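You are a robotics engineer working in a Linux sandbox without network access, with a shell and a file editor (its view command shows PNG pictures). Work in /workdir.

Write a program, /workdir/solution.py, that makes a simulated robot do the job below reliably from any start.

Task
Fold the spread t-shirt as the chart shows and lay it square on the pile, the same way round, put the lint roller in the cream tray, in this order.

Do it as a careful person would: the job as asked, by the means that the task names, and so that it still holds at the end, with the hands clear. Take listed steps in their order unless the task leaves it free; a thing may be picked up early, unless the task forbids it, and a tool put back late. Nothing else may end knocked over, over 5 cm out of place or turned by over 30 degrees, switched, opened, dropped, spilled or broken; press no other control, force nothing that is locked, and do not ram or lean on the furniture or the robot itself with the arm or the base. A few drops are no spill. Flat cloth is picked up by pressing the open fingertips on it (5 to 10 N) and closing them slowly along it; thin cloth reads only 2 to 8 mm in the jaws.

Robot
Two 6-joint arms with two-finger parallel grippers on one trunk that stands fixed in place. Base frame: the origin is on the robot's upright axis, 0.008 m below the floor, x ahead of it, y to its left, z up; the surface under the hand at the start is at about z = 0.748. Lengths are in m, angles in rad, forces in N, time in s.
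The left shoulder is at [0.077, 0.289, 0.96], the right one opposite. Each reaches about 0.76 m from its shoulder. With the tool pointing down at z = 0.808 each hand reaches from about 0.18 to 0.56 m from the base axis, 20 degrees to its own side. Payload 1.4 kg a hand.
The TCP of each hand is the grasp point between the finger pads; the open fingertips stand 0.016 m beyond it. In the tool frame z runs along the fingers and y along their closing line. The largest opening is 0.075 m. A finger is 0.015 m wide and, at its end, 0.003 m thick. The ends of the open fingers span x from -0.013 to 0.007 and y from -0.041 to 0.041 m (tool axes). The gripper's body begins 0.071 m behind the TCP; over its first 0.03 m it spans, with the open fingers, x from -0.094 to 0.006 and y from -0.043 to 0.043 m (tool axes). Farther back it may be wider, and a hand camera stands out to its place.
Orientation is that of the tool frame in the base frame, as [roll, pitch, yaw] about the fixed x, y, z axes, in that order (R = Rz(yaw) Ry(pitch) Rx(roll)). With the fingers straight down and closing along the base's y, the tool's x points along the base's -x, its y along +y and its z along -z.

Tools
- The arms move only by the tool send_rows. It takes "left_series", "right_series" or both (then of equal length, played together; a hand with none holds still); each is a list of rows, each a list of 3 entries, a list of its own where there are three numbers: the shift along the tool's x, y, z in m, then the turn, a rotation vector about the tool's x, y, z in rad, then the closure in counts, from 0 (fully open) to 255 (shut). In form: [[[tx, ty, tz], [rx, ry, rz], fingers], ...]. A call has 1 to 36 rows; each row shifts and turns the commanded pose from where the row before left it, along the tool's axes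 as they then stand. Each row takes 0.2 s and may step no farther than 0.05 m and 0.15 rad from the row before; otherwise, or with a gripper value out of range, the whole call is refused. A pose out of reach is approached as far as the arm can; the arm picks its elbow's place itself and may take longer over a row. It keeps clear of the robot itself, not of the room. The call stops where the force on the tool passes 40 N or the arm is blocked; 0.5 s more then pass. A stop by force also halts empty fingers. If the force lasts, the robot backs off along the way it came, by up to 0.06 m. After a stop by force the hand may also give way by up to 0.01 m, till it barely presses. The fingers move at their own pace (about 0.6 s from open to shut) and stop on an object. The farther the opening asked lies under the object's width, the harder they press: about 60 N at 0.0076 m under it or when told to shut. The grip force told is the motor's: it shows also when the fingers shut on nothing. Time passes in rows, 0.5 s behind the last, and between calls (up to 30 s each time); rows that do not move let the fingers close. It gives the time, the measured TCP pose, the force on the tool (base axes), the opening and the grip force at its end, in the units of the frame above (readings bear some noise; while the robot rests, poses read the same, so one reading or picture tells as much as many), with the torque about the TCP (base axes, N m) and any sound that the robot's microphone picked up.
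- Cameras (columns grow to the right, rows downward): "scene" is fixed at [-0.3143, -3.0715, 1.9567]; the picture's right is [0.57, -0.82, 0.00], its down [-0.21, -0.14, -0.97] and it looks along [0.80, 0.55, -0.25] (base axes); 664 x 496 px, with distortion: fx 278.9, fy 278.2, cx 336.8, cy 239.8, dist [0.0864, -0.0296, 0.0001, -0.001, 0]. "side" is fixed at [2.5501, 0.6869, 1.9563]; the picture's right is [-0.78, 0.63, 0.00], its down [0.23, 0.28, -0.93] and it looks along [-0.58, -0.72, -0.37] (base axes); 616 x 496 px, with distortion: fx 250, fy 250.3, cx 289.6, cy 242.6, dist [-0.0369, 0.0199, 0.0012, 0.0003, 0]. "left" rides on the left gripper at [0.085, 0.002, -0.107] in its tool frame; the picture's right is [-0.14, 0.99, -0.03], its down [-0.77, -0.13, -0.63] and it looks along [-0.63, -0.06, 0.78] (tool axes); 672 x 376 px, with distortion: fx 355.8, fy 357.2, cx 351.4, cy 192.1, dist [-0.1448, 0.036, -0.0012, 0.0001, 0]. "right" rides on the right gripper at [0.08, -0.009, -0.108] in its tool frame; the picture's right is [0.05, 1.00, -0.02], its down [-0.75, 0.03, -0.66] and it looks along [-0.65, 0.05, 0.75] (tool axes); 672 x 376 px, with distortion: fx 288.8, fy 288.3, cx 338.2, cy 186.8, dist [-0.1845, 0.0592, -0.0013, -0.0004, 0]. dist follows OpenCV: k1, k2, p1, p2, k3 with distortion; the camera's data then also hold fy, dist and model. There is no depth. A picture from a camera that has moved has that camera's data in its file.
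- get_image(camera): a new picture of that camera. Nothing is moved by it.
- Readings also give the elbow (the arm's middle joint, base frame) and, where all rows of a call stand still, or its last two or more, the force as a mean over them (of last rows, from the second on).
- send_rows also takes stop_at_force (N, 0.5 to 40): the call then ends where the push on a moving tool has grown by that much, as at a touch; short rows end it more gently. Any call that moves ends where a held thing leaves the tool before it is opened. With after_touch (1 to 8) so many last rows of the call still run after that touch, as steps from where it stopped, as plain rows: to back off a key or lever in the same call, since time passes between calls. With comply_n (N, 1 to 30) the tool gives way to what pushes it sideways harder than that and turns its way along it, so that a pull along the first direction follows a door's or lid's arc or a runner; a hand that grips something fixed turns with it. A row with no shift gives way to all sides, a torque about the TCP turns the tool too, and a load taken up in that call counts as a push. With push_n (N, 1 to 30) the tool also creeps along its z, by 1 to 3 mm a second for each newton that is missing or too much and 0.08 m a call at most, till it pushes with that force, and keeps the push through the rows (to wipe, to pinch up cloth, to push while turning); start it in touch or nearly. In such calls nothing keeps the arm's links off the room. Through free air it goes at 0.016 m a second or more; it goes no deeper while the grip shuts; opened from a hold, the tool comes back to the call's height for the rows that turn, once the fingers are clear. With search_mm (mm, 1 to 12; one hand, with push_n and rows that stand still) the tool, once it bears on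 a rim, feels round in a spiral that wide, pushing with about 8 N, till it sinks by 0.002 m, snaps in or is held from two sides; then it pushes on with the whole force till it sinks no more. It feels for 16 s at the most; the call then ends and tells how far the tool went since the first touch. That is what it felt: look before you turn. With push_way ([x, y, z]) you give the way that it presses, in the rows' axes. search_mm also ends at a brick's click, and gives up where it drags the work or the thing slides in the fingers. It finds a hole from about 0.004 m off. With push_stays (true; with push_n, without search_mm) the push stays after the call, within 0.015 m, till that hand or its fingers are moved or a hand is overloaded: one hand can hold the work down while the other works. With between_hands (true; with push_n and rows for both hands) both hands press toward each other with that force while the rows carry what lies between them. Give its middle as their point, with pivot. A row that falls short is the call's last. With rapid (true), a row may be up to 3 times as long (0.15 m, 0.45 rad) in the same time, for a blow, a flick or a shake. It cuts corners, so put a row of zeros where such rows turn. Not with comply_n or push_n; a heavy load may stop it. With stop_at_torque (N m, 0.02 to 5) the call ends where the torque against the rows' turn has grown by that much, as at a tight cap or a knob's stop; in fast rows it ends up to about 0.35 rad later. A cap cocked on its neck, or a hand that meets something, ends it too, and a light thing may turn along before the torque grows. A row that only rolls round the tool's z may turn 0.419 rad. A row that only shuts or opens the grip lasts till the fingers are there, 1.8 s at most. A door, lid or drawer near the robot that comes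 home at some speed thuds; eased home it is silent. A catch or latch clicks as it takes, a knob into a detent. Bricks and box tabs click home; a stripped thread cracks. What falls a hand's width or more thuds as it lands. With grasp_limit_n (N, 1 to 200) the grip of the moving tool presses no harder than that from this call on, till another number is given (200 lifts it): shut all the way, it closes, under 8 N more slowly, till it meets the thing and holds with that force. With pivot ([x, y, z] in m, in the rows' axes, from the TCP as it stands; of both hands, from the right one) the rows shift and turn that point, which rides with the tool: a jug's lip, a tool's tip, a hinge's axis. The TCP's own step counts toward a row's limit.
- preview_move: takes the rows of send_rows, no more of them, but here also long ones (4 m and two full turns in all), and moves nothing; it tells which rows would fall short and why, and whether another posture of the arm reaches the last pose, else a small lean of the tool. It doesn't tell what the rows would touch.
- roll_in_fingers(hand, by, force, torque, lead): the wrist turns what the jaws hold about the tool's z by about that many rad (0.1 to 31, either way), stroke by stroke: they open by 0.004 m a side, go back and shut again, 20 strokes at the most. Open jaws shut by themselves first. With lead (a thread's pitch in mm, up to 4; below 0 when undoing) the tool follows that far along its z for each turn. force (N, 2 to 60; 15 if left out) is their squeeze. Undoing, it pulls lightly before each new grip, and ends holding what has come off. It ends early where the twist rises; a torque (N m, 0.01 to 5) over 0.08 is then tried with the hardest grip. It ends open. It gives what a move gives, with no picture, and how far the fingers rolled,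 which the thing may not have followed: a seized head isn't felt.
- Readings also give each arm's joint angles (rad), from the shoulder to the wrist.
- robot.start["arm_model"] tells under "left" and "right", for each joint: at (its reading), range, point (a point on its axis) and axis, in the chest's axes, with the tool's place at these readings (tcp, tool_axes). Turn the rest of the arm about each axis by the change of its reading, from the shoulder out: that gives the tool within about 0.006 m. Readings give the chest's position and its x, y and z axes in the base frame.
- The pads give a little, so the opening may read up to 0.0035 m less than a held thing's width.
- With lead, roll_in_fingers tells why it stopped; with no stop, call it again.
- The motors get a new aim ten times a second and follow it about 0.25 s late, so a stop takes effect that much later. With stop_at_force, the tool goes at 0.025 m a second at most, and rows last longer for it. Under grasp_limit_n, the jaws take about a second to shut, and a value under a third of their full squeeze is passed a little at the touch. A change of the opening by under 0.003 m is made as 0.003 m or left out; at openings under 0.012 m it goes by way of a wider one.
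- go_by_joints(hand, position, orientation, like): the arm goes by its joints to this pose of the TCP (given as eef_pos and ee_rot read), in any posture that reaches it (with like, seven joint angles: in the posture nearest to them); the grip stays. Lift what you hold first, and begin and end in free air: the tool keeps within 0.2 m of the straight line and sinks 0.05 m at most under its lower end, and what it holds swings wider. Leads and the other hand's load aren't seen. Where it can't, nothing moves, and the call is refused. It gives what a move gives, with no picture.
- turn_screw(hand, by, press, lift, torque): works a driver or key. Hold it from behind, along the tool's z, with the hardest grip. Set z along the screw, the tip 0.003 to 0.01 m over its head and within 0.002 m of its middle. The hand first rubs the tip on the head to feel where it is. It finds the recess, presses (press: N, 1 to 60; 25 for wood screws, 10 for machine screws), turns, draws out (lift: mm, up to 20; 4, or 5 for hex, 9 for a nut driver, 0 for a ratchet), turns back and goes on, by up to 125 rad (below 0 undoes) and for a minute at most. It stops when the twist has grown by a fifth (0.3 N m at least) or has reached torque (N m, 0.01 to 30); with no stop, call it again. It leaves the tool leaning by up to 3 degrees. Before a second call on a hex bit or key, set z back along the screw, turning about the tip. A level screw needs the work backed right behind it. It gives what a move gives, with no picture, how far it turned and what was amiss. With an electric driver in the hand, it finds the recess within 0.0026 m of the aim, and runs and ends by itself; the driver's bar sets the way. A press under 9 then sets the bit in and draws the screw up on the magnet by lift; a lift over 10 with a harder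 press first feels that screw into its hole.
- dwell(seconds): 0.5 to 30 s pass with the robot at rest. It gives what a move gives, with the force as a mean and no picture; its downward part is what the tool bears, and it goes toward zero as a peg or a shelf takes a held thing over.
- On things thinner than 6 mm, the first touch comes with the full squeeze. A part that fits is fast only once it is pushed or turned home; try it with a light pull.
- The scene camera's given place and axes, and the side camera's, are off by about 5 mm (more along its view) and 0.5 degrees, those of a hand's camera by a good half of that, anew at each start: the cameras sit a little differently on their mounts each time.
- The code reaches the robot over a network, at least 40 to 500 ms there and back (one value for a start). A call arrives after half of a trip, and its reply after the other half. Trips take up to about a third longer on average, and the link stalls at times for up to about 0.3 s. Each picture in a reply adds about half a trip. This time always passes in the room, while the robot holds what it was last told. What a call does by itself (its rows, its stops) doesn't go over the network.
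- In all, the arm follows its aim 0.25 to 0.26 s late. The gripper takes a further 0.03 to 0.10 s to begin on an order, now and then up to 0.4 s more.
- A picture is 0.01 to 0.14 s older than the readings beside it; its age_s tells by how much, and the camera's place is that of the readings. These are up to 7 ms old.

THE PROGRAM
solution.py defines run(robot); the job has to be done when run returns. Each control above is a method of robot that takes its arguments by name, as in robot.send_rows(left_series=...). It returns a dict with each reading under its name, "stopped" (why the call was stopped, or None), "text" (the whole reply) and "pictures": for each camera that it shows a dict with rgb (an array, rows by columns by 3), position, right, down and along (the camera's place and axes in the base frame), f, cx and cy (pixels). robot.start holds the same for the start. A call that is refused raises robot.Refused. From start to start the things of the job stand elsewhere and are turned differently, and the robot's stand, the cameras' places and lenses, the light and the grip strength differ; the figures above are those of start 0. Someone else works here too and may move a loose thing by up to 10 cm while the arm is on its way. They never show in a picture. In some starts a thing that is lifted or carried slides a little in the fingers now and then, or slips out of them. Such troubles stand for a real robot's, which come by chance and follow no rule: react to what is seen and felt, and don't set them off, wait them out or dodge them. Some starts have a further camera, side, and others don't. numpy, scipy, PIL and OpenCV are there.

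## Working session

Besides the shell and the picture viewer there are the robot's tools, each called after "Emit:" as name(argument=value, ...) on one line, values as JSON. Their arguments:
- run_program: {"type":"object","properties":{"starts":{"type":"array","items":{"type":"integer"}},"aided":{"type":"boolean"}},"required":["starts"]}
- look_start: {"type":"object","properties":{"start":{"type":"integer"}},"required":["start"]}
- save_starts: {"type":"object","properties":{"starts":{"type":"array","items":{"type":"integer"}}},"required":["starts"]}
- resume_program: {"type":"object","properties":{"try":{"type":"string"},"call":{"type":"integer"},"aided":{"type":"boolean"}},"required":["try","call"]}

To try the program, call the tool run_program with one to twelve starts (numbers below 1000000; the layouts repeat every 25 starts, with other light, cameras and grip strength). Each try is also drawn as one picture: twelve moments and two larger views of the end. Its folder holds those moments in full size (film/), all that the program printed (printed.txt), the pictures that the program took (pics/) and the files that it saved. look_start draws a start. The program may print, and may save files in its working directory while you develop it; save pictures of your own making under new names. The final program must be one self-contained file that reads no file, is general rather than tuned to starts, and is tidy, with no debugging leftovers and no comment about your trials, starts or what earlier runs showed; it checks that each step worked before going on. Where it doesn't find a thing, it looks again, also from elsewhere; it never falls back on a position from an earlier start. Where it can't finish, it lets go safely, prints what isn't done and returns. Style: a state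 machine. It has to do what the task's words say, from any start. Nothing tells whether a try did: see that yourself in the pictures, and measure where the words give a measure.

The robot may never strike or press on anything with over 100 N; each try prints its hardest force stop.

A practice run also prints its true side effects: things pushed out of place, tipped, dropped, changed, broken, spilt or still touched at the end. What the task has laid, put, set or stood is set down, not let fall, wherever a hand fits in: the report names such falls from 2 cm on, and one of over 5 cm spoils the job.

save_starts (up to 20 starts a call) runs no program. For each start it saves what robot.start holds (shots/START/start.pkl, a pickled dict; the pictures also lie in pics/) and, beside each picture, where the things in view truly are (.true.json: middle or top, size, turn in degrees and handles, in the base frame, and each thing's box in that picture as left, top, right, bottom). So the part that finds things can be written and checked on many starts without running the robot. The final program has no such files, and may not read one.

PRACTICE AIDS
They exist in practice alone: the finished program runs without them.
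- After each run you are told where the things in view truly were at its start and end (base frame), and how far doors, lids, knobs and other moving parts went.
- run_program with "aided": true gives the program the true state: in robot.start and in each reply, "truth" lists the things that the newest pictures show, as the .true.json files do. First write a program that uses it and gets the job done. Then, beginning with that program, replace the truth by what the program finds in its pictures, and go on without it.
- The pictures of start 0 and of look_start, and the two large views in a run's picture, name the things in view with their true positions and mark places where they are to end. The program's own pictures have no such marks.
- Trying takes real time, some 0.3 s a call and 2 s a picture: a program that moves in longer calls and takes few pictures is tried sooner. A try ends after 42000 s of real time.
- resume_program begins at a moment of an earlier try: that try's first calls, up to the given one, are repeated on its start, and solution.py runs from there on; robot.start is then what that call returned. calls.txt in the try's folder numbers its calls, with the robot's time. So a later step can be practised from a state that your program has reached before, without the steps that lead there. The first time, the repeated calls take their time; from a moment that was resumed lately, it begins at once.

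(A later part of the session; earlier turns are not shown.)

```bash
cd /workdir; ls runs | tail -14; grep -E '!!|RETRY|EXC|near/far' runs/047_*/log.txt | cut -c1-220; echo; sed -n '/^take_roller/,$p' runs/047_start163/log.txt | cut -c1-240
```

```text
045_start155
046_start155
047_start155
047_start157
047_start158
047_start159
047_start162
047_start163
047_start165
047_start166
047_start171
047_start173
047_start175
047_start180
runs/047_start155/log.txt:near/far/right/left [17, 33, 7, -6] centre [-7, -1] neck 12 top 20 mean 19 n3 | seen [2, -3, 13, 10, 12] 0
runs/047_start157/log.txt:near/far/right/left [-11, -12, -8, -2] centre [-29, -4] neck -8 top 25 mean 20 n3 | seen [-3, -5, -21, 8, 28] -3
runs/047_start157/log.txt: RETRY Missed("the right hand hasn't got a proper hold")
runs/047_start158/log.txt:near/far/right/left [9, 32, 17, -8] centre [-11, 7] neck 8 top 22 mean 18 n3 | seen [2, 4, 12, 0, 16] 0
runs/047_start159/log.txt:near/far/right/left [3, 7, -1, -2] centre [-13, 3] neck 15 top 22 mean 18 n3 | seen [2, -1, 13, 16, 16] 2
runs/047_start162/log.txt:near/far/right/left [-7, 9, -18, -11] centre [-18, -12] neck -10 top 25 mean 20 n3 | seen [-2, -11, 16, 15, 20] -4
runs/047_start163/log.txt:   !! call 174 ['the right forearm leant on something, up to 5 N'] {'left_series': 0.1305814, 'right_series': 0.1238108}
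runs/047_start163/log.txt:near/far/right/left [-8, 24, -10, -12] centre [-26, -2] neck 6 top 22 mean 18 n3 | seen [-14, -3, 9, 4, 24] -3
runs/047_start163/log.txt: RETRY NotFound("the lint roller isn't to be seen")
runs/047_start163/log.txt: RETRY NotFound("the lint roller isn't to be seen")
runs/047_start163/log.txt: RETRY NotFound("the lint roller isn't to be seen")
runs/047_start163/log.txt:EXC [('main', 1595), ('drive', 1572)] Trouble('too often')
runs/047_start165/log.txt:near/far/right/left [1, 7, 3, 10] centre [-16, 4] neck 2 top 29 mean 20 n3 | seen [0, 1, 12, 15, 20] 3
runs/047_start166/log.txt: RETRY Missed("the left hand hasn't got a proper hold")
runs/047_start166/log.txt:near/far/right/left [3, 1, -19, 1] centre [-14, 0] neck 1 top 21 mean 18 n3 | seen [-1, -4, 15, 21, 16] -2
runs/047_start171/log.txt:near/far/right/left [-2, -1, -14, -7] centre [-16, -2] neck -2 top 23 mean 19 n3 | seen [-6, -4, 6, 16, 24] -2
runs/047_start173/log.txt:near/far/right/left [-11, -8, -6, -12] centre [-32, 0] neck -10 top 24 mean 19 n3 | seen [-17, 0, 15, 13, 20] -4
runs/047_start175/log.txt:near/far/right/left [-5, 9, 4, -4] centre [-18, -5] neck 10 top 25 mean 20 n3 | seen [-4, -3, 13, 5, 20] -1
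runs/047_start180/log.txt:near/far/right/left [5, 16, 5, -10] centre [-11, 7] neck 12 top 26 mean 19 n3 | seen [2, 2, 10, 2, 16] -1

take_roller 214
 fit tray [0.506, -0.237] 94 [0.265, 0.092] 0.9
 fit tray [0.505, -0.237] 94 [0.266, 0.093] 1.0
 fit hand [0.339, -0.399] 30 [1.106] 1.0
 fit hand [0.341, -0.4] 28 [1.121] 0.98
 fit hand [0.342, -0.402] 10 [1.076] 1.0
 fit hand [0.343, -0.402] 9 [1.096] 1.0
 fit hand [0.367, -0.4] 9 [1.286] 0.9
 RETRY NotFound("the lint roller isn't to be seen")
take_roller 235
 fit tray [0.505, -0.237] 94 [0.267, 0.093] 1.0
 fit hand [0.342, -0.402] 9 [1.08] 1.0
 fit hand [0.343, -0.402] 9 [1.095] 1.0
 fit hand [0.367, -0.402] 7 [1.319] 0.92
 RETRY NotFound("the lint roller isn't to be seen")
take_roller 256
 fit tray [0.505, -0.237] 94 [0.266, 0.092] 1.0
 fit hand [0.342, -0.403] 9 [1.079] 1.0
 fit hand [0.343, -0.402] 9 [1.093] 1.0
 fit hand [0.367, -0.402] 7 [1.289] 0.9
 RETRY NotFound("the lint roller isn't to be seen")
take_roller 277
EXC [('main', 1595), ('drive', 1572)] Trouble('too often')
```

```bash
cd /workdir; wc -l src/*.py; cat src/g_job.py
```

```text
  147 src/a_base.py
  144 src/b_arm.py
  208 src/c_view.py
  280 src/d_top.py
  204 src/e_rig.py
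  123 src/f_grip.py
  360 src/g_job.py
 1466 total

# ---------------------------------------------------------------- the job

# Fingertip place, heading and lean (degrees) of the left hand; the right one mirrors them.
LOOK_ROUND = [{hand: viewpoint(*pose, side) for hand, side in SIDE.items()} for pose in [
    ((0.25, 0.22, 1.00), 0, (0, 0)), ((0.20, 0.20, 0.94), 20, (-15, 0)),
    ((0.30, 0.16, 0.94), 50, (10, -18)), ((0.42, 0.20, 0.97), 0, (2, 0)),
    ((0.46, 0.17, 0.89), -15, (25, -10)), ((0.44, 0.38, 0.92), -85, (15, 10)),
    ((0.30, 0.44, 0.98), -50, (0, 0)), ((0.24, 0.30, 0.98), -35, (15, 15))]]
STRETCHED = {"left": viewpoint((0.62, 0.34, 0.89), 90, (30, 0)), "right": viewpoint((0.56, 0.04, 0.89), 75, (28, 15))}

# The side folds' distance from the shirt's middle. It is less at the hem, so that the hem stays hidden.
AT_HEM, AT_COLLAR = 0.09, 0.103
BEND = 0.004        # the cloth that a side fold takes up
HEM_SHORT = 0.027   # how far short of the collar's tips the hem is laid
HEM_GRIP, SHOULDER_GRIP = np.array([(0.018, -AT_HEM - BEND), (0.402, -AT_COLLAR - BEND)])
HANDLE_GRIP = -0.025
# The hem's way to the collar: the share of it that is gone, the height, and the share of the hand's turn.
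HEM_PATH = [(0.0, 0.008, 0.0), (0.02, 0.022, 0.3), (0.08, 0.03, 0.7), (0.16, 0.032, 1.0), (0.3, 0.042, 1.0),
            (0.5, 0.08, 1.0), (0.75, 0.115, 1.0), (0.98, 0.11, 1.0), (1.04, 0.06, 1.0), (1.0, 0.03, 1.0)]

# The shirt's shape after each fold, and the state that goes on from there.
SHAPES = [(shirt_outline, [1.0], "draw_in"),
          (half_folded_outline, (AT_HEM, AT_COLLAR), "fold_far_side"),
          (strip_outline, (2 * AT_HEM, 2 * AT_COLLAR, NECK[0]), "fold_hem"),
          (packet_outline, PACKET, "swing_round")]


class Job:
    """The states of the job. Each does one step and names the next state."""

    def __init__(self, robot):
        self.rig = Rig(robot)
        self.visits = Counter()
        self.open_tasks = ["fold the t-shirt and lay it square on the pile", "put the lint roller in the tray"]
        self.folds = 0
        self.table = self.near = self.overview = self.top = self.sizes = None
        self.shirt = self.pile = self.roller = self.tray = None

    def on_table(self, xy, height=0.0):
        return at_height(xy, self.table + height)

    def standing(self, xy, heading, gap):
        """The pose with both open fingertips on the table."""
        return Pose(self.on_table(xy), heading, gap=gap, level=1.0)

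    def folded_end(self):
        """The middle between the places at which the packet is held, facing away from its collar."""
        return self.shirt.moved(0.045 - self.sizes[0] / 2, turn=-np.pi)

    def look_round(self, stages=LOOK_ROUND):
        self.overview = [view for stage in stages for view in self.rig.look(stage)]
        return self.overview

    def look_at(self, *stages, height=0.0):
        """Pictures of places on the table; a stage gives a place and a heading for one hand or both."""
        views = []
        for stage in stages:
            views += self.rig.look({hand: looking_at(self.rig, hand, self.on_table(xy, height), heading)
                                    for hand, (xy, heading) in stage.items()})
        return views

    def look_along_shirt(self):
        collar, hem = self.shirt.at(0.35, -0.04), self.shirt.at(0.04, -0.04)
        return self.look_at(*[{"left": (collar, heading), "right": (hem, heading)}
                              for heading in (0.0, QUARTER)[::(-1) ** (self.folds + 1)]])

    def locate(self, finder, last, headings, height):
        """Look closely where a thing was last seen. If it isn't there, look all round for it first."""
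        def closely(near):
            near = near or finder(self.overview, self.table, (0.46, -0.34), 0.36)
            views = self.look_at(*[{"right": (near.origin, heading)} for heading in headings], height=height)
            thing = finder(views, self.table, near.origin, 0.24)
            if thing.share < 0.42:
                raise NotFound("the outline of what was looked for isn't clear")
            return thing

        try:
            return closely(last)
        except NotFound:
            self.look_round()
            return closely(None)

    def loose_cloth(self, views, centre):
        """The top view of the cloth on the table, without the pile."""
        top = TopView(views, self.on_table(centre, 0.003), 0.42)
        top.mask &= ~top.within(self.pile.at(*packet_outline(*self.pile.sizes).T), 0.06)
        return top

    def recognise(self, views, centre, heading, spread, uncovered=0.002):
        """Find the shirt in the most folded shape that covers all but a small area; give the state for that shape."""
        self.top = top = self.loose_cloth(views, centre)
        for folds in range(self.folds, -1, -1):
            shape, sizes, state = SHAPES[folds]
            frame, sizes, share = top.find(shape, sizes, heading, spread if folds else np.pi)
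            if share > 0.55 and top.surplus(frame.at(*shape(*sizes).T), 0.025) < uncovered:
                self.folds, self.shirt, self.sizes = folds, Frame(frame.origin, wrap(frame.heading)), sizes
                return state
        raise NotFound("the shirt doesn't lie in any shape of the chart")

    # ------------------------------------------------------------ the t-shirt

    def survey(self):
        """Look round with both hands, and learn from the pictures where the hands and the table truly are."""
        rig = self.rig
        views = self.look_round([*LOOK_ROUND[:4], STRETCHED, *LOOK_ROUND[4:]])
        points = calibrate(rig.arms, views)
        flat = points[(np.abs(points - (0.5, 0.2, 0.75)) < (0.25, 0.25, 0.1)).all(1)]
        flat = flat[np.abs(flat[:, 2] - np.median(flat[:, 2])) < 0.008]
        self.table = rig.table = level(rig.arms, views, points, flat)[1] - 0.004
        rig.take_goals()
        self.pile = find_pile(views, self.table, (0.4, -0.3), 0.32)
        state = self.recognise(views, (0.52, 0.22), 0.0, np.pi)
        corners = np.r_[self.shirt.at(*shirt_outline().T), self.pile.at(*packet_outline(*self.pile.sizes).T)]
        self.near = np.clip(corners[:, 0].min() - 0.035, 0.265, 0.32)
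        return state

    def inspect(self):
        """See how far the shirt has come to be folded, and go on from there."""
        try:
            return self.recognise(self.look_along_shirt(), self.shirt.at(0.22), self.shirt.heading, 0.24)
        except (NotFound, Unreachable):
            return self.recognise(self.look_round(), (0.48, 0.22), self.shirt.heading, 0.8, 0.008)

    def draw_in(self):
        """Pinch the hem on one side's fold line, and slide the shirt till that side's shoulder is within reach."""
        rig, shirt = self.rig, self.shirt
        rig.travel({"left": READY["left"]})
        pinch(rig, "right", self.standing(shirt.at(*HEM_GRIP), shirt.heading, 0.047))
        steadying = set_down(rig, {"left": self.standing(shirt.at(0.25, 0.1), shirt.heading, 0.05)})["left"]
        poses = {"left": steadying.but(press=4.0), "right": rig.goal["right"].above(self.table + 0.008)}
        rig.move({"left": [poses["left"].but(press=0.0), poses["left"]], "right": poses["right"]}, speed=0.06)
        self.shirt = Frame((self.near + 0.01, 0.08), np.radians(30)).moved(*-HEM_GRIP)
        slide(rig, HANDS, shirt, self.shirt)
        let_go(rig, ["left"], 0.05)
        return "turn_face_down"

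    def turn_face_down(self):
        """Lift the shirt along that fold line and lay it face down, that side and its sleeve folded in."""
        rig = self.rig
        views = self.look_at({"left": (self.shirt.at(0.39, -0.05), self.shirt.heading)})
        top = TopView(views, self.on_table(self.shirt.at(0.3), 0.003), 0.32)
        shirt, _, share = top.fit(shirt_outline, [1.0], self.shirt, lambda ahead, left: ahead > 0.24)
        if share < 0.7 or norm(shirt.of(rig.tip("right")) - HEM_GRIP) > 0.04 or rig.arms["right"].opening < THINNEST:
            raise NotFound("the shirt hasn't followed the hands")
        edge = top.edge_near(shirt.at(*SHOULDER_GRIP + (0.017, 0)), shirt.ahead, 0.012)
        pinch(rig, "left", self.standing(edge - 0.017 * shirt.ahead, shirt.heading, 0.04))

        held = {hand: pose.above(self.table + 0.012) for hand, pose in rig.goal.items()}
        span = rig.tip("left")[:2] - rig.tip("right")[:2]
        first, last = heading_of(span), QUARTER + heading_of(SHOULDER_GRIP - HEM_GRIP)

        def line(corner, heading):
            tips = {"right": corner, "left": corner + at_height(way(heading), 0) * norm(span)}
            return {hand: Pose(tips[hand], heading) for hand in HANDS}

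        def out(distance, height):
            return self.on_table((min(self.near + distance, 0.59), 0.035), height)

        start, slant = held["right"].tip, 1.35
        stages = [held] + [line(start + (out(0.18, 0.375) - start) * (*[ease(1.3 * s - 0.3)] * 2, min(1, 1.4 * s)),
                                first + (slant - first) * ease(1.15 * s - 0.1)) for s in np.linspace(0.1, 1, 10)]
        stages += [line(out(distance, 0.375), slant) for distance in (0.25, 0.32)]
        laying = [(0.3, 0.265), (0.19, 0.155), (0.09, 0.06), (0.05, 0.025), (0.01, 0.015)]
        carry(rig, by_hand(stages), by_hand([line(out(*place), last) for place in laying]), speed=0.145)
        let_go(rig, HANDS, 0.04)
        self.folds, self.shirt = 1, Frame(out(0.0, 0.0), QUARTER).moved(-HEM_GRIP[0], -AT_HEM)
        return "inspect"

    def fold_far_side(self):
        """Fold the other side and its sleeve in, by the hem's corner and the cuff."""
        rig, top, shirt, (at_hem, at_collar) = self.rig, self.top, self.shirt, self.sizes
        cuff = [shirt.at(*corner * (1, -1)) for corner in (SLEEVE_TIP, CUFF_END)]
        inward = {"left": left_of(unit(cuff[0] - cuff[1])), "right": shirt.left}
        hem = top.edge_near(shirt.at(0.0, 0.025 - HEM_CORNER[1]), -shirt.ahead)
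        edges = {"left": cuff[0] + 0.02 * unit(cuff[1] - cuff[0]),
                 "right": hem + 0.018 * shirt.ahead - 0.025 * shirt.left}
        spots = {hand: top.edge_near(edges[hand], -inward[hand]) + 0.03 * inward[hand] for hand in HANDS}
        hands = [hand for hand in HANDS if top.read(top.mask | ~top.seen, [spots[hand]])[0] > 0.5] or HANDS
        held = take_edge(rig, {hand: self.standing(spots[hand], heading_of(-left_of(inward[hand])), 0.048)
                               for hand in hands}, inward, 0.001)
        crease = (shirt.at(0.0, (at_hem - 3 * AT_HEM) / 2), shirt.at(NECK[0], (at_collar - 3 * AT_COLLAR) / 2 - BEND))
        ends = {hand: Pose(self.on_table(reflected(spots[hand], *crease), 0.02), QUARTER + turn, 0.8 * way(turn))
                for hand, turn in (("left", 0.3), ("right", 0.0))}
        carry(rig, {hand: turning_over(held[hand], ends[hand], 0.38 * norm(ends[hand].tip - held[hand].tip))
                    for hand in hands}, speed=0.12)
        let_go(rig, hands, 0.025)
        self.folds = 2
        return "inspect"

    def fold_hem(self):
        """Bring the hem up to the collar."""
        rig, strip, length = self.rig, self.shirt, self.sizes[2]
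        depth, aside, heading = 0.028, 0.008, strip.heading - QUARTER
        spot = self.top.edge_near(strip.at(0.0, aside), -strip.ahead, 0.012) + depth * strip.ahead
        rig.travel({"right": READY["right"]})
        held = take_edge(rig, {"left": self.standing(spot, heading, 0.046)}, {"left": strip.ahead}, 0.001)
        end = Pose(self.on_table(strip.at(length - HEM_SHORT - depth, aside), 0.03), heading, -0.9 * strip.ahead)
        route = [held["left"].toward(end, turned).but(tip=self.on_table(held["left"].toward(end, gone).tip, height))
                 for gone, height, turned in HEM_PATH]
        carry(rig, {"left": route}, speed=0.13)
        let_go(rig, ["left"], 0.03)
        self.folds = 3
        return "inspect"

    def swing_round(self):
        """Slide the packet round under the left hand till both hands can take it."""
        rig, lying = self.rig, self.shirt
        self.shirt = Frame((self.near + 0.12, 0.11), np.radians(195))
        heading = np.radians(30) + lying.heading - self.shirt.heading
        bear_down(rig, set_down(rig, {"left": self.standing(lying.origin, heading, 0.07).but(0.004 * UP)}), 4.0)
        slide(rig, ["left"], lying, self.shirt)
        let_go(rig, ["left"], 0.07)
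        return "take_packet"

    def take_packet(self):
        """Take the packet by both corners of its folded end."""
        rig, middle = self.rig, self.shirt.origin
        rig.travel(READY)
        self.pile = self.locate(find_pile, self.pile, (1.2, 0.0, -1.2), 0.06)
        rig.travel({"right": READY["right"]})
        views = self.look_at(*[{"left": (middle + (dx, 0), heading)}
                               for dx, heading in ((0.04, 1.2), (-0.02, -0.2), (0.04, -QUARTER))])
        top = TopView(views, self.on_table(middle, 0.012), 0.2, folded, 0.8)
        packet, sizes, share = top.find(packet_outline, PACKET, self.shirt.heading, 0.64)
        if share < 0.55 or abs(sizes[0] - PACKET[0]) > 0.05:
            return "inspect"
        astray = norm(packet.origin - middle) > 0.05 or abs(packet.heading - self.shirt.heading) > 0.35
        self.shirt, self.sizes = packet, sizes
        if astray:
            return "swing_round"
        take_edge(rig, abreast(self.folded_end(), sizes[1], self.table, gap=0.072), dict.fromkeys(HANDS, packet.ahead),
                  0.005, 0.0035)
        return "stack"

    def stack(self):
        """Lift the packet, and lay it on the pile with its other face up."""
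        rig, pile, end, (length, width) = self.rig, self.pile, self.folded_end(), self.sizes
        over = pile.moved(0.123, -0.003)
        lifting = [abreast(end.moved(-back), width, self.table + height) for back, height in
                   [(0.0, 0.02), (0.015, 0.09), (0.06, 0.17), (0.08, 0.28)]]
        lifting += [abreast(end.moved(-0.08).toward(over, share), width, pile.z + 0.225) for share in (0.33, 0.67, 1.0)]
        laying = [abreast(over.moved(-back), width, pile.z + height, lean) for back, height, lean in
                  [(0.0, 0.19, 0.0), (0.05, 0.14, 0.2), (0.125, 0.085, 0.5), (0.175, 0.05, 0.7),
                   (0.103 + length / 2, 0.022, 0.8)]]
        carry(rig, by_hand(lifting), by_hand(laying), speed=0.11)
        let_go(rig, HANDS, 0.025)
        return "pat_smooth"

    def pat_smooth(self):
        """Pat the shirt down on the pile."""
        rig, pile = self.rig, self.pile
        rig.travel(READY)
        for spot in [(0.055, 0.04), (0.055, -0.04), (-0.005, -0.04), (-0.005, 0.04), (-0.07, 0.04), (-0.07, -0.04)]:
            pose = Pose(at_height(pile.at(*spot), pile.z + 0.005), pile.heading, gap=0.04)
            rig.travel({"right": pose.but(0.05 * UP)})
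            rig.move({"right": [pose, pose.but(press=3.0), pose, pose.but(0.05 * UP)]}, speed=0.06, tolerance=0.02)
        return "check_stack"

    def check_stack(self):
        """See that the shirt has left the table, and that it lies square on the pile."""
        views = self.look_at({"left": (self.shirt.origin, 0.0)})
        if self.loose_cloth(views, self.shirt.origin).mask.sum() * TopView.STEP ** 2 > 0.02:
            return "inspect"
        self.rig.travel(READY)
        before, now = self.pile, self.locate(find_pile, self.pile, (-1.2, 0.0, 1.2), 0.08)
        off = np.abs(before.of(now.at(*packet_outline(*now.sizes).T)) - packet_outline(*before.sizes)).max()
        print(f"The shirt lies on the pile, within {1000 * off:.0f} mm of its edges.")
        if off < 0.025:
            self.open_tasks.pop(0)
        return "take_roller"

    # ------------------------------------------------------------ the lint roller

    def take_roller(self):
        """Take the lint roller by its handle."""
        rig = self.rig
        self.tray = self.locate(find_tray, self.tray, (1.2, 0.0, -1.2), 0.05)
        self.roller = roller = self.locate(find_roller, self.roller, (-1.2, 0.0, 1.0), 0.02)
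        outward = heading_of(roller.origin - rig.arms["right"].foot)
        heading = outward + wrap(2 * (roller.heading - outward)) / 2
        pose = self.standing(roller.at(HANDLE_GRIP), heading, 0.042)
        pose = pose.but((roller.z - 0.013 - self.table) * UP, lean=0.3 * way(heading))
        views = rig.look({"right": pose.but(at_height(-0.06 * way(heading), 0.11))})
        seen = find_handle(views, at_height(roller.origin, roller.z), 0.2)
        aside = roller.of(seen.at(-0.045))[1]
        if norm(seen.origin - roller.origin) > 0.035 or abs(aside) > 0.012 or seen.ahead @ roller.ahead < 0.98:
            raise NotFound("the lint roller has been moved")
        pose = pose.but(at_height(aside * roller.left, 0.0))
        rig.move({"right": pose.but(0.035 * UP)}, speed=0.1, rest=1)
        rig.move({"right": pose.but(rig.lag("right"))}, speed=0.03)
        grip(rig, ["right"], 0.009, 0.028, 30.0)
        return "lay_roller"

    def lay_roller(self):
        """Carry the lint roller low round the pile, and set it down along the tray."""
        rig, roller, tray, pile = self.rig, self.roller, self.tray, self.pile
        held = rig.goal["right"].but(tip=self.on_table(roller.at(HANDLE_GRIP), 0.005), level=0.0)
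        outward = heading_of(tray.origin - rig.arms["right"].foot)
        handy = outward + 0.56 * np.sign(left_of(way(outward)) @ (pile.origin - tray.origin))
        goal = Frame(tray.origin, roller.heading + handy + wrap(2 * (tray.heading - handy)) / 2 - held.heading)
        frames = [roller, *[beside(pile, roller.toward(goal, share)) for share in np.linspace(0.1, 0.9, 9)], goal]
        route = [held.riding(roller, frame).but(0.049 * UP) for frame in frames]
        rig.move({"right": route}, speed=0.12, rest=2, tolerance=0.01)
        if rig.arms["right"].opening < 0.009:
            raise Slip("the lint roller has left the fingers")
        rim = RimView([rig.picture("right")], at_height(tray.origin, tray.z), 0.16, ridge)
        if self.visits["lay_roller"] < 3 and rim.confirms(tray.at(*tray_outline(*tray.sizes).T)) < 0.5 * tray.share:
            rig.move({"right": route[::-1]}, speed=0.12, tolerance=0.01)
            raise NotFound("the tray has been moved")
        rig.move({"right": route[-1].but(rig.lag("right") - 0.043 * UP)}, speed=0.05, tolerance=0.01)
        let_go(rig, ["right"], 0.034)
        self.roller = goal
        return "check_roller"

    def check_roller(self):
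        """See that both ends of the lint roller lie within the tray's rim."""
        self.tray = self.locate(find_tray, self.tray, (1.2, 0.0, -1.2), 0.05)
        self.roller = self.locate(find_roller, self.roller, (-1.2, 0.0, 1.2), 0.05)
        if (np.abs(self.tray.of(self.roller.at(np.array([-0.085, 0.09])))) > np.divide(TRAY, 2) - 0.004).any():
            return "take_roller"
        print("The lint roller lies in the tray.")
        self.open_tasks.pop()
        return None

    def put_down(self):
        """Lower whatever the hands still hold onto what lies under it, and let go."""
        rig, pile = self.rig, self.pile
        poses = {hand: rig.goal[hand] for hand, arm in rig.arms.items() if arm.gap == 0 and arm.opening > 0.0005}
        for hand, pose in poses.items():
            ground = pile.z + 0.01 if (np.abs(pile.of(pose.tip)) < pile.sizes / 2 + 0.02).all() else self.table
            poses[hand] = pose.but(tip=at_height(pose.tip, ground + 0.012), press=0.0)
        if poses:
            with suppress(Trouble):
                rig.move(poses, speed=0.06, tolerance=0.03)
            let_go(rig, poses, 0.04)


# Each state, and the state that follows when it fails.
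FALLBACK = {"survey": "survey", "inspect": "inspect", "draw_in": "inspect", "turn_face_down": "inspect",
            "fold_far_side": "inspect", "fold_hem": "inspect", "swing_round": "inspect", "take_packet": "take_packet",
            "stack": "take_packet", "pat_smooth": "check_stack", "check_stack": "check_stack",
            "take_roller": "take_roller", "lay_roller": "take_roller", "check_roller": "check_roller"}


def run(robot):
    job, state = Job(robot), "survey"
    while state and job.visits[state] < (12 if state == "inspect" else 5):
        job.visits[state] += 1
        try:
            state = getattr(job, state)()
        except (Trouble, robot.Refused) as problem:
            print(f"{state}: {problem}")
            with suppress(Trouble, robot.Refused):
                job.put_down()
            state = FALLBACK[state]
    with suppress(Trouble, robot.Refused):
        job.rig.travel(READY)
    for task in job.open_tasks:
        print("Not done:", task)
```

```bash
cd /workdir; cat src/a_base.py src/b_arm.py src/c_view.py
```

```text
import re
from collections import Counter
from contextlib import suppress

import cv2
import numpy as np
from scipy import ndimage
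from scipy.linalg import block_diag
from scipy.optimize import least_squares, lsq_linear
from scipy.spatial.transform import Rotation

HANDS = ("left", "right")
SIDE = {"left": 1.0, "right": -1.0}
OTHER = {"left": "right", "right": "left"}
UP = np.array([0.0, 0.0, 1.0])
TOOL_DOWN = np.diag([-1.0, 1.0, -1.0])
TIP = 0.016         # the fingertips' distance beyond the TCP
WIDEST = 0.075      # the largest opening
ROW_TIME = 0.2
CLOTH_GRIP = 80.0
QUARTER = np.pi / 2


class Trouble(Exception):
    """A step that cannot be completed."""


class Unreachable(Trouble):
    """A move that the arms can't make; nothing has moved."""


class Slip(Trouble):
    """What a hand held has left its fingers."""


class Blocked(Trouble):
    """A move that has been stopped on its way."""


class Missed(Trouble):
    """A grip that has caught too little; the thing still lies where it was."""


class NotFound(Trouble):
    """A thing that the pictures don't show as it should be."""


def first_that_works(attempt, options):
    """The result of the first option that is within the arms' reach."""
    problem = Unreachable("there is no way to get there")
    for option in options:
        try:
            return attempt(option)
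        except Unreachable as error:
            problem = error
    raise problem


# ---------------------------------------------------------------- geometry

def unit(v):
    v = np.asarray(v, float)
    return v / max(np.linalg.norm(v), 1e-12)


def norm(v):
    return float(np.linalg.norm(v))


def rot(v):
    """The rotation matrix of a rotation vector."""
    x, y, z = v
    angle = (x * x + y * y + z * z) ** 0.5
    if angle < 1e-12:
        return np.eye(3)
    k = np.array([[0, -z, y], [z, 0, -x], [-y, x, 0]]) / angle
    return np.eye(3) + np.sin(angle) * k + (1 - np.cos(angle)) * k @ k


def rotvec(R):
    return Rotation.from_matrix(R).as_rotvec()


def skew(v):
    """Cross-product matrices of one or many vectors."""
    return np.cross(np.eye(3), np.asarray(v)[..., None, :])


def way(angle):
    """The level unit vector (x, y) at a heading."""
    return np.array([np.cos(angle), np.sin(angle)])


def heading_of(v):
    return float(np.arctan2(v[1], v[0]))


def left_of(v):
    return np.array([-v[1], v[0]])


def wrap(angle):
    return (angle + np.pi) % (2 * np.pi) - np.pi


def at_height(xy, z):
    return np.array([xy[0], xy[1], z], float)


def reflected(point, a, b):
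    """A point's mirror image in the line through a and b."""
    normal = left_of(unit(b - a))
    return point[:2] - 2 * normal * (normal @ (point[:2] - a))


def ease(share):
    share = np.clip(share, 0.0, 1.0)
    return share * share * (3 - 2 * share)


def tool_axes(heading, lean=(0.0, 0.0)):
    """Fingers down and camera facing a heading, then the fingers swung toward `lean` by its length."""
    return rot([lean[1], -lean[0], 0.0]) @ rot([0.0, 0.0, heading]) @ TOOL_DOWN


class Frame:
    """A place and heading on the table."""

    def __init__(self, origin, heading):
        self.origin, self.heading = np.array(origin[:2], float), float(heading)
        self.ahead = way(heading)
        self.left = left_of(self.ahead)

    def at(self, ahead, left=0.0):
        return self.origin + np.multiply.outer(ahead, self.ahead) + np.multiply.outer(left, self.left)

    def of(self, points):
        return (np.asarray(points)[..., :2] - self.origin) @ np.c_[self.ahead, self.left]

    def moved(self, ahead, left=0.0, turn=0.0):
        return Frame(self.at(ahead, left), self.heading + turn)

    def toward(self, goal, share):
        return Frame(self.origin + share * (goal.origin - self.origin),
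                     self.heading + share * (goal.heading - self.heading))


# ---------------------------------------------------------------- arms

class Arm:
    """One arm's chain, and how its true pose differs from what the motors read.

    `errors` holds six joint offsets, the turn and shift of the arm's foot, the turn and shift of the
    hand camera on its bracket, and three link lengths. They are found from the arm's own pictures.
    """
    JOINTS = [0, 1, 3, 4, 5, 6]
    LEAST_BEND = 0.6    # of the elbow
    SPREAD = np.r_[0.005, 0.01, 0.012, 0.07, 0.03, 0.02, [0.003] * 3, [0.004] * 3, [0.003] * 9]
    SAG = np.array([0.0, 0.9, 0.8, 5.1, 3.6, 0.0]) * 1e-3      # rad per N m of the arm's weight
    PLAY = np.array([0.0, 0.0, 0.0, 2.6, 2.6, 2.0]) * 1e-3     # rad, taken up by that weight
    STIFFNESS = np.array([80.0, 80.0, 80.0, 10.0, 10.0, 10.0])  # N m per rad

    def __init__(self, start, hand):
        model = start["arm_model"][hand]
        chest, origin = np.array(start["chest axes"]).T, np.array(start["chest position"])
        self.hand = hand
        self.home = np.array(model["at"])[self.JOINTS]
        self.low, self.high = np.array(model["range"])[self.JOINTS].T
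        self.low, self.high = self.low + 0.06, self.high - 0.06
        self.low[2] = max(self.low[2], self.LEAST_BEND)
        self.points = np.array(model["point"])[self.JOINTS] @ chest.T + origin
        self.axes = np.array([unit(a) for a in np.array(model["axis"])[self.JOINTS] @ chest.T])
        self.home_tcp = chest @ np.array(model["tcp"]) + origin
        self.home_axes = Rotation.from_matrix(chest @ np.array(model["tool_axes"]).T).as_matrix()
        self.foot = self.points[0, :2]
        self.set_errors(np.zeros(len(self.SPREAD)))
        self.read(start)
        self.halt()
        self.gap = WIDEST

    def read(self, reply):
        hand = self.hand
        self.reading = (np.array(reply[hand + "_eef_pos"]),
                        Rotation.from_euler("xyz", reply[hand + "_ee_rot"]).as_matrix())
        self.joints = np.array(reply[hand + "_joint angles"])[self.JOINTS]
        self.opening = reply[hand + "_opening"]
        self.force = np.array(reply[hand + "_contact_force"])

    def halt(self):
        """After a stop, the aim is where the arm has got to."""
        self.aim, self.aim_joints = self.reading, self.joints

    def set_errors(self, errors):
        self.errors = errors
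        ahead = self.home * (0.3, 1, 1, 1, 1, 0.3)
        self.drift = self.chain(ahead + errors[:6])[0] - self.chain(ahead)[0]

    def chain(self, q):
        """The TCP, the tool's axes, and each joint's point and axis."""
        R, t = np.eye(3), np.zeros(3)
        points, axes = [], []
        for point, axis, angle in zip(self.points, self.axes, q - self.home):
            points.append(R @ point + t)
            axes.append(R @ axis)
            turn = rot(axis * angle)
            t = t + R @ (point - turn @ point)
            R = R @ turn
        return R @ self.home_tcp + t, R @ self.home_axes, np.array(points), np.array(axes)

    def true_chain(self, q):
        """Like chain, for where the arm truly is when its motors read q."""
        p, R, points, axes = self.chain(q)
        centres = np.array([points[0], points[1:3].mean(0), points[2:4].mean(0), points[4], points[5],
                            p + R @ [-0.035, 0.0, -0.09]])
        weights = 9.8 * np.array([0.0, 1.2, 1.0, 0.45, 0.4, 0.6])[:, None]
        levers = np.cumsum((weights * centres)[::-1], 0)[::-1] - np.cumsum(weights[::-1], 0)[::-1] * points
        load = axes[:, 1] * levers[:, 0] - axes[:, 0] * levers[:, 1]
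        p, R, points, axes = self.chain(q + self.errors[:6] + self.SAG * load + self.PLAY * np.tanh(load / 0.1))
        links = points[2:5] - points[1:4]
        p = p + self.errors[18:] / np.linalg.norm(links, axis=1) @ links
        turn = rot(self.errors[6:9])
        shift = self.home_tcp - turn @ self.home_tcp + self.errors[9:12] - self.drift
        return turn @ p + shift, turn @ R, points @ turn.T + shift, axes @ turn.T

    def tip_pose(self, q):
        """The true point between the fingertips, and the tool's true axes."""
        p, R = self.true_chain(q)[:2]
        return p + TIP * R[:, 2], R

    def pressing(self, q, force):
        """The motor aims at which the soft arm, held at q, bears down with that force."""
        p, R, points, axes = self.true_chain(q)
        return q - force * np.cross(axes, p + TIP * R[:, 2] - points)[:, 2] / self.STIFFNESS

    def camera_pose(self, q, mount):
        p, R = self.true_chain(q)[:2]
        return p + R @ (mount[0] + self.errors[15:18]), R @ mount[1] @ rot(self.errors[12:15])


class Body:
    """An arm with its hand and camera at some motor angles, as balls."""
    # The hand's parts as capsules in the tool's axes: motor, jaw guide, camera and fingers.
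    HAND = np.concatenate([np.linspace(a, b, 6) for a, b in [
        ((-0.044, 0, -0.19), (-0.044, 0, -0.1)), ((-0.044, -0.02, -0.085), (-0.044, 0.02, -0.085)),
        ((0, 0, -0.1), (0.095, 0, -0.12)), ((-0.02, 0, -0.05), (0, 0, 0))]])
    RADII = np.repeat([0.05, 0.06, 0.05, 0.04, 0.048, 0.027, 0.025], 6)
    MOVED_BY = np.arange(6) < np.repeat([2, 3, 4, 6, 6, 6, 6], 6)[:, None]
    BEYOND_ELBOW, BULK, GUARDED = np.r_[6:42], np.r_[6:36], np.r_[6:30, 36:42]
    # The trunk's plate, mast and arm mounts, as boxes from corner to corner with rounded skins.
    TRUNK = (np.array([(-0.2, -0.42, 0.865), (-0.04, 0, 0.9), (0.06, 0.3, 0.9), (0.06, -0.3, 0.9)]),
             np.array([(0.158, 0.42, 0.897), (-0.04, 0, 1.3), (0.06, 0.3, 0.96), (0.06, -0.3, 0.96)]))
    SKIN = np.array([0.006, 0.05, 0.065, 0.065])

    def __init__(self, arm, q):
        self.arm, self.q = arm, q
        self.p, self.R, self.points, self.axes = chain = arm.true_chain(q)
        self.balls = self.centres(*chain[:3])

    def centres(self, p, R, points):
        return np.r_[np.linspace(points[1:4], points[2:5], 6, axis=1).reshape(-1, 3), p + self.HAND @ R.T]

    def slopes(self, balls, directions):
        """How fast each joint moves these balls in these directions."""
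        speeds = np.cross(self.axes, self.balls[balls, None] - self.points)
        return np.einsum("njk,nk->nj", speeds, directions) * self.MOVED_BY[balls]

    def overlaps(self, centres, balls, low, high, skin):
        """Which of the balls reach into which boxes, how deep, and the way out."""
        away = centres[balls, None] - np.clip(centres[balls, None], low, high)
        distance = np.linalg.norm(away, axis=2) + 1e-9
        depth = self.RADII[balls, None] + skin - distance
        i, j = np.nonzero(depth > 0)
        return balls[i], j, depth[i, j], away[i, j] / distance[i, j, None]

    def hindrances(self, table, margin):
        """Slopes and depths of overlaps with table and trunk, also as the robot's own guard reckons them."""
        as_read = self.centres(*self.arm.chain(self.q)[:3])
        for case in ((self.balls, self.BEYOND_ELBOW, *self.TRUNK, self.SKIN),
                     (as_read, self.GUARDED, *self.TRUNK, self.SKIN + margin),
                     (self.balls, self.BULK, (-1, -1, 0), (1, 1, table), 0.0)):
            balls, _, depths, directions = self.overlaps(*case)
            if len(balls):
                yield self.slopes(balls, directions), depths

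    def wishes(self, pose, point):
        """Slopes and misses: a point of the tool is to be in place, and its axes as near to the pose's as may be."""
        at = self.p + self.R @ point
        yield np.cross(self.axes, at - self.points).T, pose.tip - at
        yield 0.02 * self.axes.T, 0.02 * rotvec(pose.R @ self.R.T)
        yield 0.2 * pose.level * np.cross(self.axes, self.R[:, 1])[:, 2:].T, 0.2 * pose.level * (pose.R - self.R)[2:, 1]

# ---------------------------------------------------------------- pictures

class View:
    """A hand camera's picture with the camera's true pose (columns of R: right, down, along)."""

    def __init__(self, picture, arm, other):
        self.rgb = np.ascontiguousarray(picture["rgb"], dtype=np.uint8)
        self.K = np.array([[picture["f"], 0, picture["cx"]],
                           [0, picture.get("fy", picture["f"]), picture["cy"]], [0, 0, 1.0]])
        self.dist = np.array(picture.get("dist", np.zeros(5)), float)
        self.arm, self.joints, self.opening = arm, arm.joints, arm.opening
        self.other, self.other_joints = other, other.joints
        p, R = arm.chain(arm.joints)[:2]
        axes = Rotation.from_matrix(np.array([picture[k] for k in ("right", "down", "along")]).T)
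        self.mount = (R.T @ (np.array(picture["position"]) - p), R.T @ axes.as_matrix())
        self.paints = {}
        self.place()

    def painted(self, paint):
        """The picture as marked by a function that picks pixels."""
        if paint.__name__ not in self.paints:
            self.paints[paint.__name__] = paint(self)
        return self.paints[paint.__name__].astype(np.float32)

    def place(self):
        """Set the pose from the arm's errors, and mark the pixels that the robot doesn't hide."""
        self.p, self.R = self.arm.camera_pose(self.joints, self.mount)
        p, R = self.arm.true_chain(self.joints)[:2]
        hidden = np.zeros(self.rgb.shape[:2], np.uint8)
        half = self.opening / 2
        finger = [(-0.007, 0.003, 0.004, 0.018), (-0.024, 0.004, 0.012, -0.01), (-0.07, 0.006, 0.034, -0.062),
                  (-0.07, 0.006, 0.034, -0.085)]
        solids = [[(x, side * y, z) for x0, x1, thick, z in finger for x in (x0, x1) for y in (half, half + thick)]
                  for side in (-1, 1)]
        solids.append([(x, y, z) for x in (-0.094, 0.008) for y in np.linspace(-0.058, 0.058, 5)
                       for z in (-0.068, -0.11)])
        for solid in solids:
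            pixels = self.project(p + np.array(solid) @ R.T)[0]
            cv2.fillConvexPoly(hidden, cv2.convexHull(pixels.astype(np.int32)), 1)
        hidden = cv2.dilate(hidden, cv2.getStructuringElement(cv2.MORPH_ELLIPSE, (25, 25)))
        centres = Body(self.other, self.other_joints).balls
        depths = (centres - self.p) @ self.R[:, 2]
        for centre, pixel, depth, radius in zip(centres, self.project(centres)[0], depths, Body.RADII):
            if depth > 0.45 * norm(centre - self.p):
                size = 1.15 * self.K[0, 0] * (radius + 0.012) / depth
                cv2.circle(hidden, (int(pixel[0]), int(pixel[1])), int(size), 1, -1)
        self.clear = hidden == 0

    def normal(self, pixels):
        """Pixels as undistorted coordinates at unit depth."""
        pixels = np.asarray(pixels, float).reshape(-1, 1, 2)
        rounds = (cv2.TERM_CRITERIA_COUNT, 30, 0)
        return cv2.undistortPointsIter(pixels, self.K, self.dist, None, None, rounds).reshape(-1, 2)

    def project(self, points):
        """The pixels of points, and which of them lie in the picture."""
        c = (np.asarray(points, float).reshape(-1, 3) - self.p) @ self.R
        depth = np.maximum(c[:, 2], 1e-3)
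        x, y = np.clip(c[:, 0] / depth, -3, 3), np.clip(c[:, 1] / depth, -3, 3)
        k1, k2, p1, p2, k3 = self.dist
        r = np.minimum(x * x + y * y, 3.0)
        gain = 1 + r * (k1 + r * (k2 + r * k3))
        u = self.K[0, 0] * (x * gain + 2 * p1 * x * y + p2 * (r + 2 * x * x)) + self.K[0, 2]
        v = self.K[1, 1] * (y * gain + p1 * (r + 2 * y * y) + 2 * p2 * x * y) + self.K[1, 2]
        rows, columns = self.rgb.shape[:2]
        inside = (c[:, 2] > 0.02) & (r < 3.0) & (u >= 1) & (v >= 1) & (u <= columns - 2) & (v <= rows - 2)
        return np.c_[u, v], inside

    def sample(self, image, points):
        """An image's values at a grid of points, and which of the points are in plain sight."""
        pixels, inside = self.project(points)
        pixels = pixels.reshape(points.shape[:2] + (2,)).astype(np.float32)
        clear = cv2.remap(self.clear.astype(np.uint8), pixels, None, cv2.INTER_NEAREST) > 0
        return cv2.remap(image, pixels, None, cv2.INTER_LINEAR), clear & inside.reshape(clear.shape)


def feature_tracks(views):
    """Features seen in several pictures, as arrays: picture, feature, undistorted place."""
    sift = cv2.SIFT_create(1500, contrastThreshold=0.015, enable_precise_upscale=True)
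    places, looks = [], []
    for view in views:
        keys, look = sift.detectAndCompute(cv2.cvtColor(view.rgb, cv2.COLOR_RGB2GRAY), view.clear.astype(np.uint8))
        enough = len(keys) > 20
        places.append(view.normal([k.pt for k in keys]) if enough else None)
        looks.append(np.sqrt(look / look.sum(1, keepdims=True)) if enough else None)
    parent = {}

    def root(item):
        while parent.setdefault(item, item) != item:
            item = parent[item]
        return item

    usable = [i for i, look in enumerate(looks) if look is not None]
    for i, j in [(i, j) for i in usable for j in usable if j < i]:
        alike = looks[i] @ looks[j].T
        best, top = alike.argmax(1), np.partition(alike, -2, axis=1)[:, -2:]
        mine = np.nonzero((1 - top[:, 1] < 0.62 * (1 - top[:, 0]))
                          & (alike.argmax(0)[best] == np.arange(len(best))))[0]
        if len(mine) < 12:
            continue
        fits = cv2.findEssentialMat(places[i][mine], places[j][best[mine]], np.eye(3), cv2.RANSAC, 0.999, 0.003)[1]
        if fits is not None and fits.sum() >= 12:
            for k in mine[fits[:, 0] > 0]:
                parent[root((i, k))] = root((j, best[k]))
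    groups = {}
    for item in list(parent):
        groups.setdefault(root(item), []).append(item)
    tracks = [g for g in groups.values() if len({i for i, _ in g}) == len(g)]
    if len(tracks) < 100:
        raise NotFound("the pictures show too little to tell where the hands truly are")
    return (np.array([i for g in tracks for i, _ in g]), np.array([n for n, g in enumerate(tracks) for _ in g]),
            np.array([places[i][k] for g in tracks for i, k in g]))


def calibrate(arms, views):
    """Fit both arms' errors to their pictures (a bundle adjustment); return the well-seen points."""
    shot, feature, seen = feature_tracks(views)
    count, per_arm, gain = feature.max() + 1, len(Arm.SPREAD), 660.0
    slack = np.array([0.001, 0.001, 0.002, 0.0009, 0.0009, 0.0007])
    unknown = np.zeros(2 * per_arm + 6 * len(views))

    def poses(values):
        for hand, errors in zip(HANDS, values[:2 * per_arm].reshape(2, -1)):
            arms[hand].set_errors(errors * Arm.SPREAD)
        own = values[2 * per_arm:].reshape(-1, 6) * slack
        p, R = map(np.array, zip(*[v.arm.camera_pose(v.joints, v.mount) for v in views]))
        return p + own[:, 3:], Rotation.from_rotvec(own[:, :3]).as_matrix() @ R

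    def pose_slopes(values):
        p0, R0 = poses(values)
        columns = []
        for step in 0.01 * np.eye(len(values))[:2 * per_arm]:
            p, R = poses(values + step)
            columns.append(np.c_[rotvec(R @ R0.transpose(0, 2, 1)), p - p0].ravel() / 0.01)
        return np.c_[np.array(columns).T, np.diag(np.tile(slack, len(views)))]

    def summed(index, size, terms):
        total = np.zeros((size,) + terms.shape[1:])
        np.add.at(total, index, terms)
        return total

    # A feature is a direction from its first camera and an inverse distance along it.
    p, R = poses(unknown)
    first = np.unique(feature, return_index=True)[1]
    origin = p[shot[first]]
    ray = np.einsum("nij,nj->ni", R[shot[first]], np.c_[seen[first], np.ones(count)])
    ray /= np.linalg.norm(ray, axis=1, keepdims=True)
    nearness = np.clip(-ray[:, 2] / 0.33, 0.5, 5)
    for turn in range(30):
        if turn % 6 == 0:
            slopes = pose_slopes(unknown)
        p, R = poses(unknown)
        baseline = origin[feature] - p[shot]
        toward = ray[feature] + nearness[feature, None] * baseline
        c = np.einsum("nji,nj->ni", R[shot], toward)
        depth = np.maximum(c[:, 2:], 0.05)
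        miss = (c[:, :2] / depth - seen) * gain
        size, allowed = np.linalg.norm(miss, axis=1), max(1.5, 60 * 0.7 ** turn)
        weight = 1.5 / allowed / np.sqrt(1 + (size / allowed) ** 2)
        by_c = np.concatenate([np.eye(2) / depth[:, :, None], -(c[:, :2] / depth ** 2)[:, :, None]], 2)
        by_toward = by_c @ R[shot].transpose(0, 2, 1) * (gain * weight)[:, None, None]
        miss = (miss * weight[:, None])[:, :, None]
        across = np.cross(ray, [0.1, 0.3, 0.9])
        across /= np.linalg.norm(across, axis=1, keepdims=True)
        upward = np.cross(ray, across)
        by_point = by_toward @ np.stack([across[feature], upward[feature], baseline], 2)
        by_pose = np.concatenate([by_toward @ skew(toward), -by_toward * nearness[feature, None, None]], 2)
        point_t, pose_t = by_point.transpose(0, 2, 1), by_pose.transpose(0, 2, 1)
        inverse = np.linalg.inv(summed(feature, count, point_t @ by_point) + 0.2 / allowed ** 2 * np.eye(3))
        point_pull = summed(feature, count, point_t @ miss).ravel()
        link = np.zeros((len(views), 6, count, 3))
        link[shot, :, feature, :] = pose_t @ by_point
        eased = np.einsum("anj,njk->ank", link.reshape(-1, count, 3), inverse).reshape(-1, 3 * count)
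        link = link.reshape(-1, 3 * count)
        stiff = block_diag(*summed(shot, len(views), pose_t @ by_pose)) - eased @ link.T
        pull = summed(shot, len(views), pose_t @ miss).ravel() - eased @ point_pull
        step = -np.linalg.solve(slopes.T @ stiff @ slopes + np.eye(len(unknown)), slopes.T @ pull + unknown)
        unknown = unknown + step
        move = -np.einsum("nij,nj->ni", inverse, (point_pull + link.T @ (slopes @ step)).reshape(-1, 3))
        ray = ray + across * move[:, :1] + upward * move[:, 1:2]
        ray /= np.linalg.norm(ray, axis=1, keepdims=True)
        nearness = np.clip(nearness + move[:, 2], 0.0, 10.0)
    if np.mean(size < 3) < 0.6:
        raise NotFound("the hand cameras' pictures don't agree with each other")
    for view, position, axes in zip(views, *poses(unknown)):
        view.place()
        view.p, view.R = position, axes
    distance = 1 / np.maximum(nearness, 0.01)
    good = (summed(feature, count, 1.0 * (size > 3)) == 0) & (np.sqrt(inverse[:, 2, 2]) * distance ** 2 < 0.004)
    return (origin + ray * distance[:, None])[good]


def level(arms, views, points, flat):
    """Tip the arms' common frame until the `flat` points lie level; return all points and that level."""
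    centre = np.median(flat, 0)
    d = flat - centre
    slope_x, slope_y, rise = least_squares(lambda k: np.r_[d[:, :2] @ k[:2] + k[2] - d[:, 2], 0.1 * k[:2]],
                                           np.zeros(3), loss="cauchy", f_scale=0.0015).x
    turn = rot([-slope_y, slope_x, 0.0])
    for arm in arms.values():
        errors, anchor = arm.errors.copy(), arm.home_tcp - arm.drift - centre
        errors[6:9], errors[9:12] = rotvec(turn @ rot(errors[6:9])), turn @ (anchor + errors[9:12]) - anchor
        arm.set_errors(errors)
    for view in views:
        view.p, view.R = turn @ (view.p - centre) + centre, turn @ view.R
    return (points - centre) @ turn.T + centre, centre[2] + rise
```

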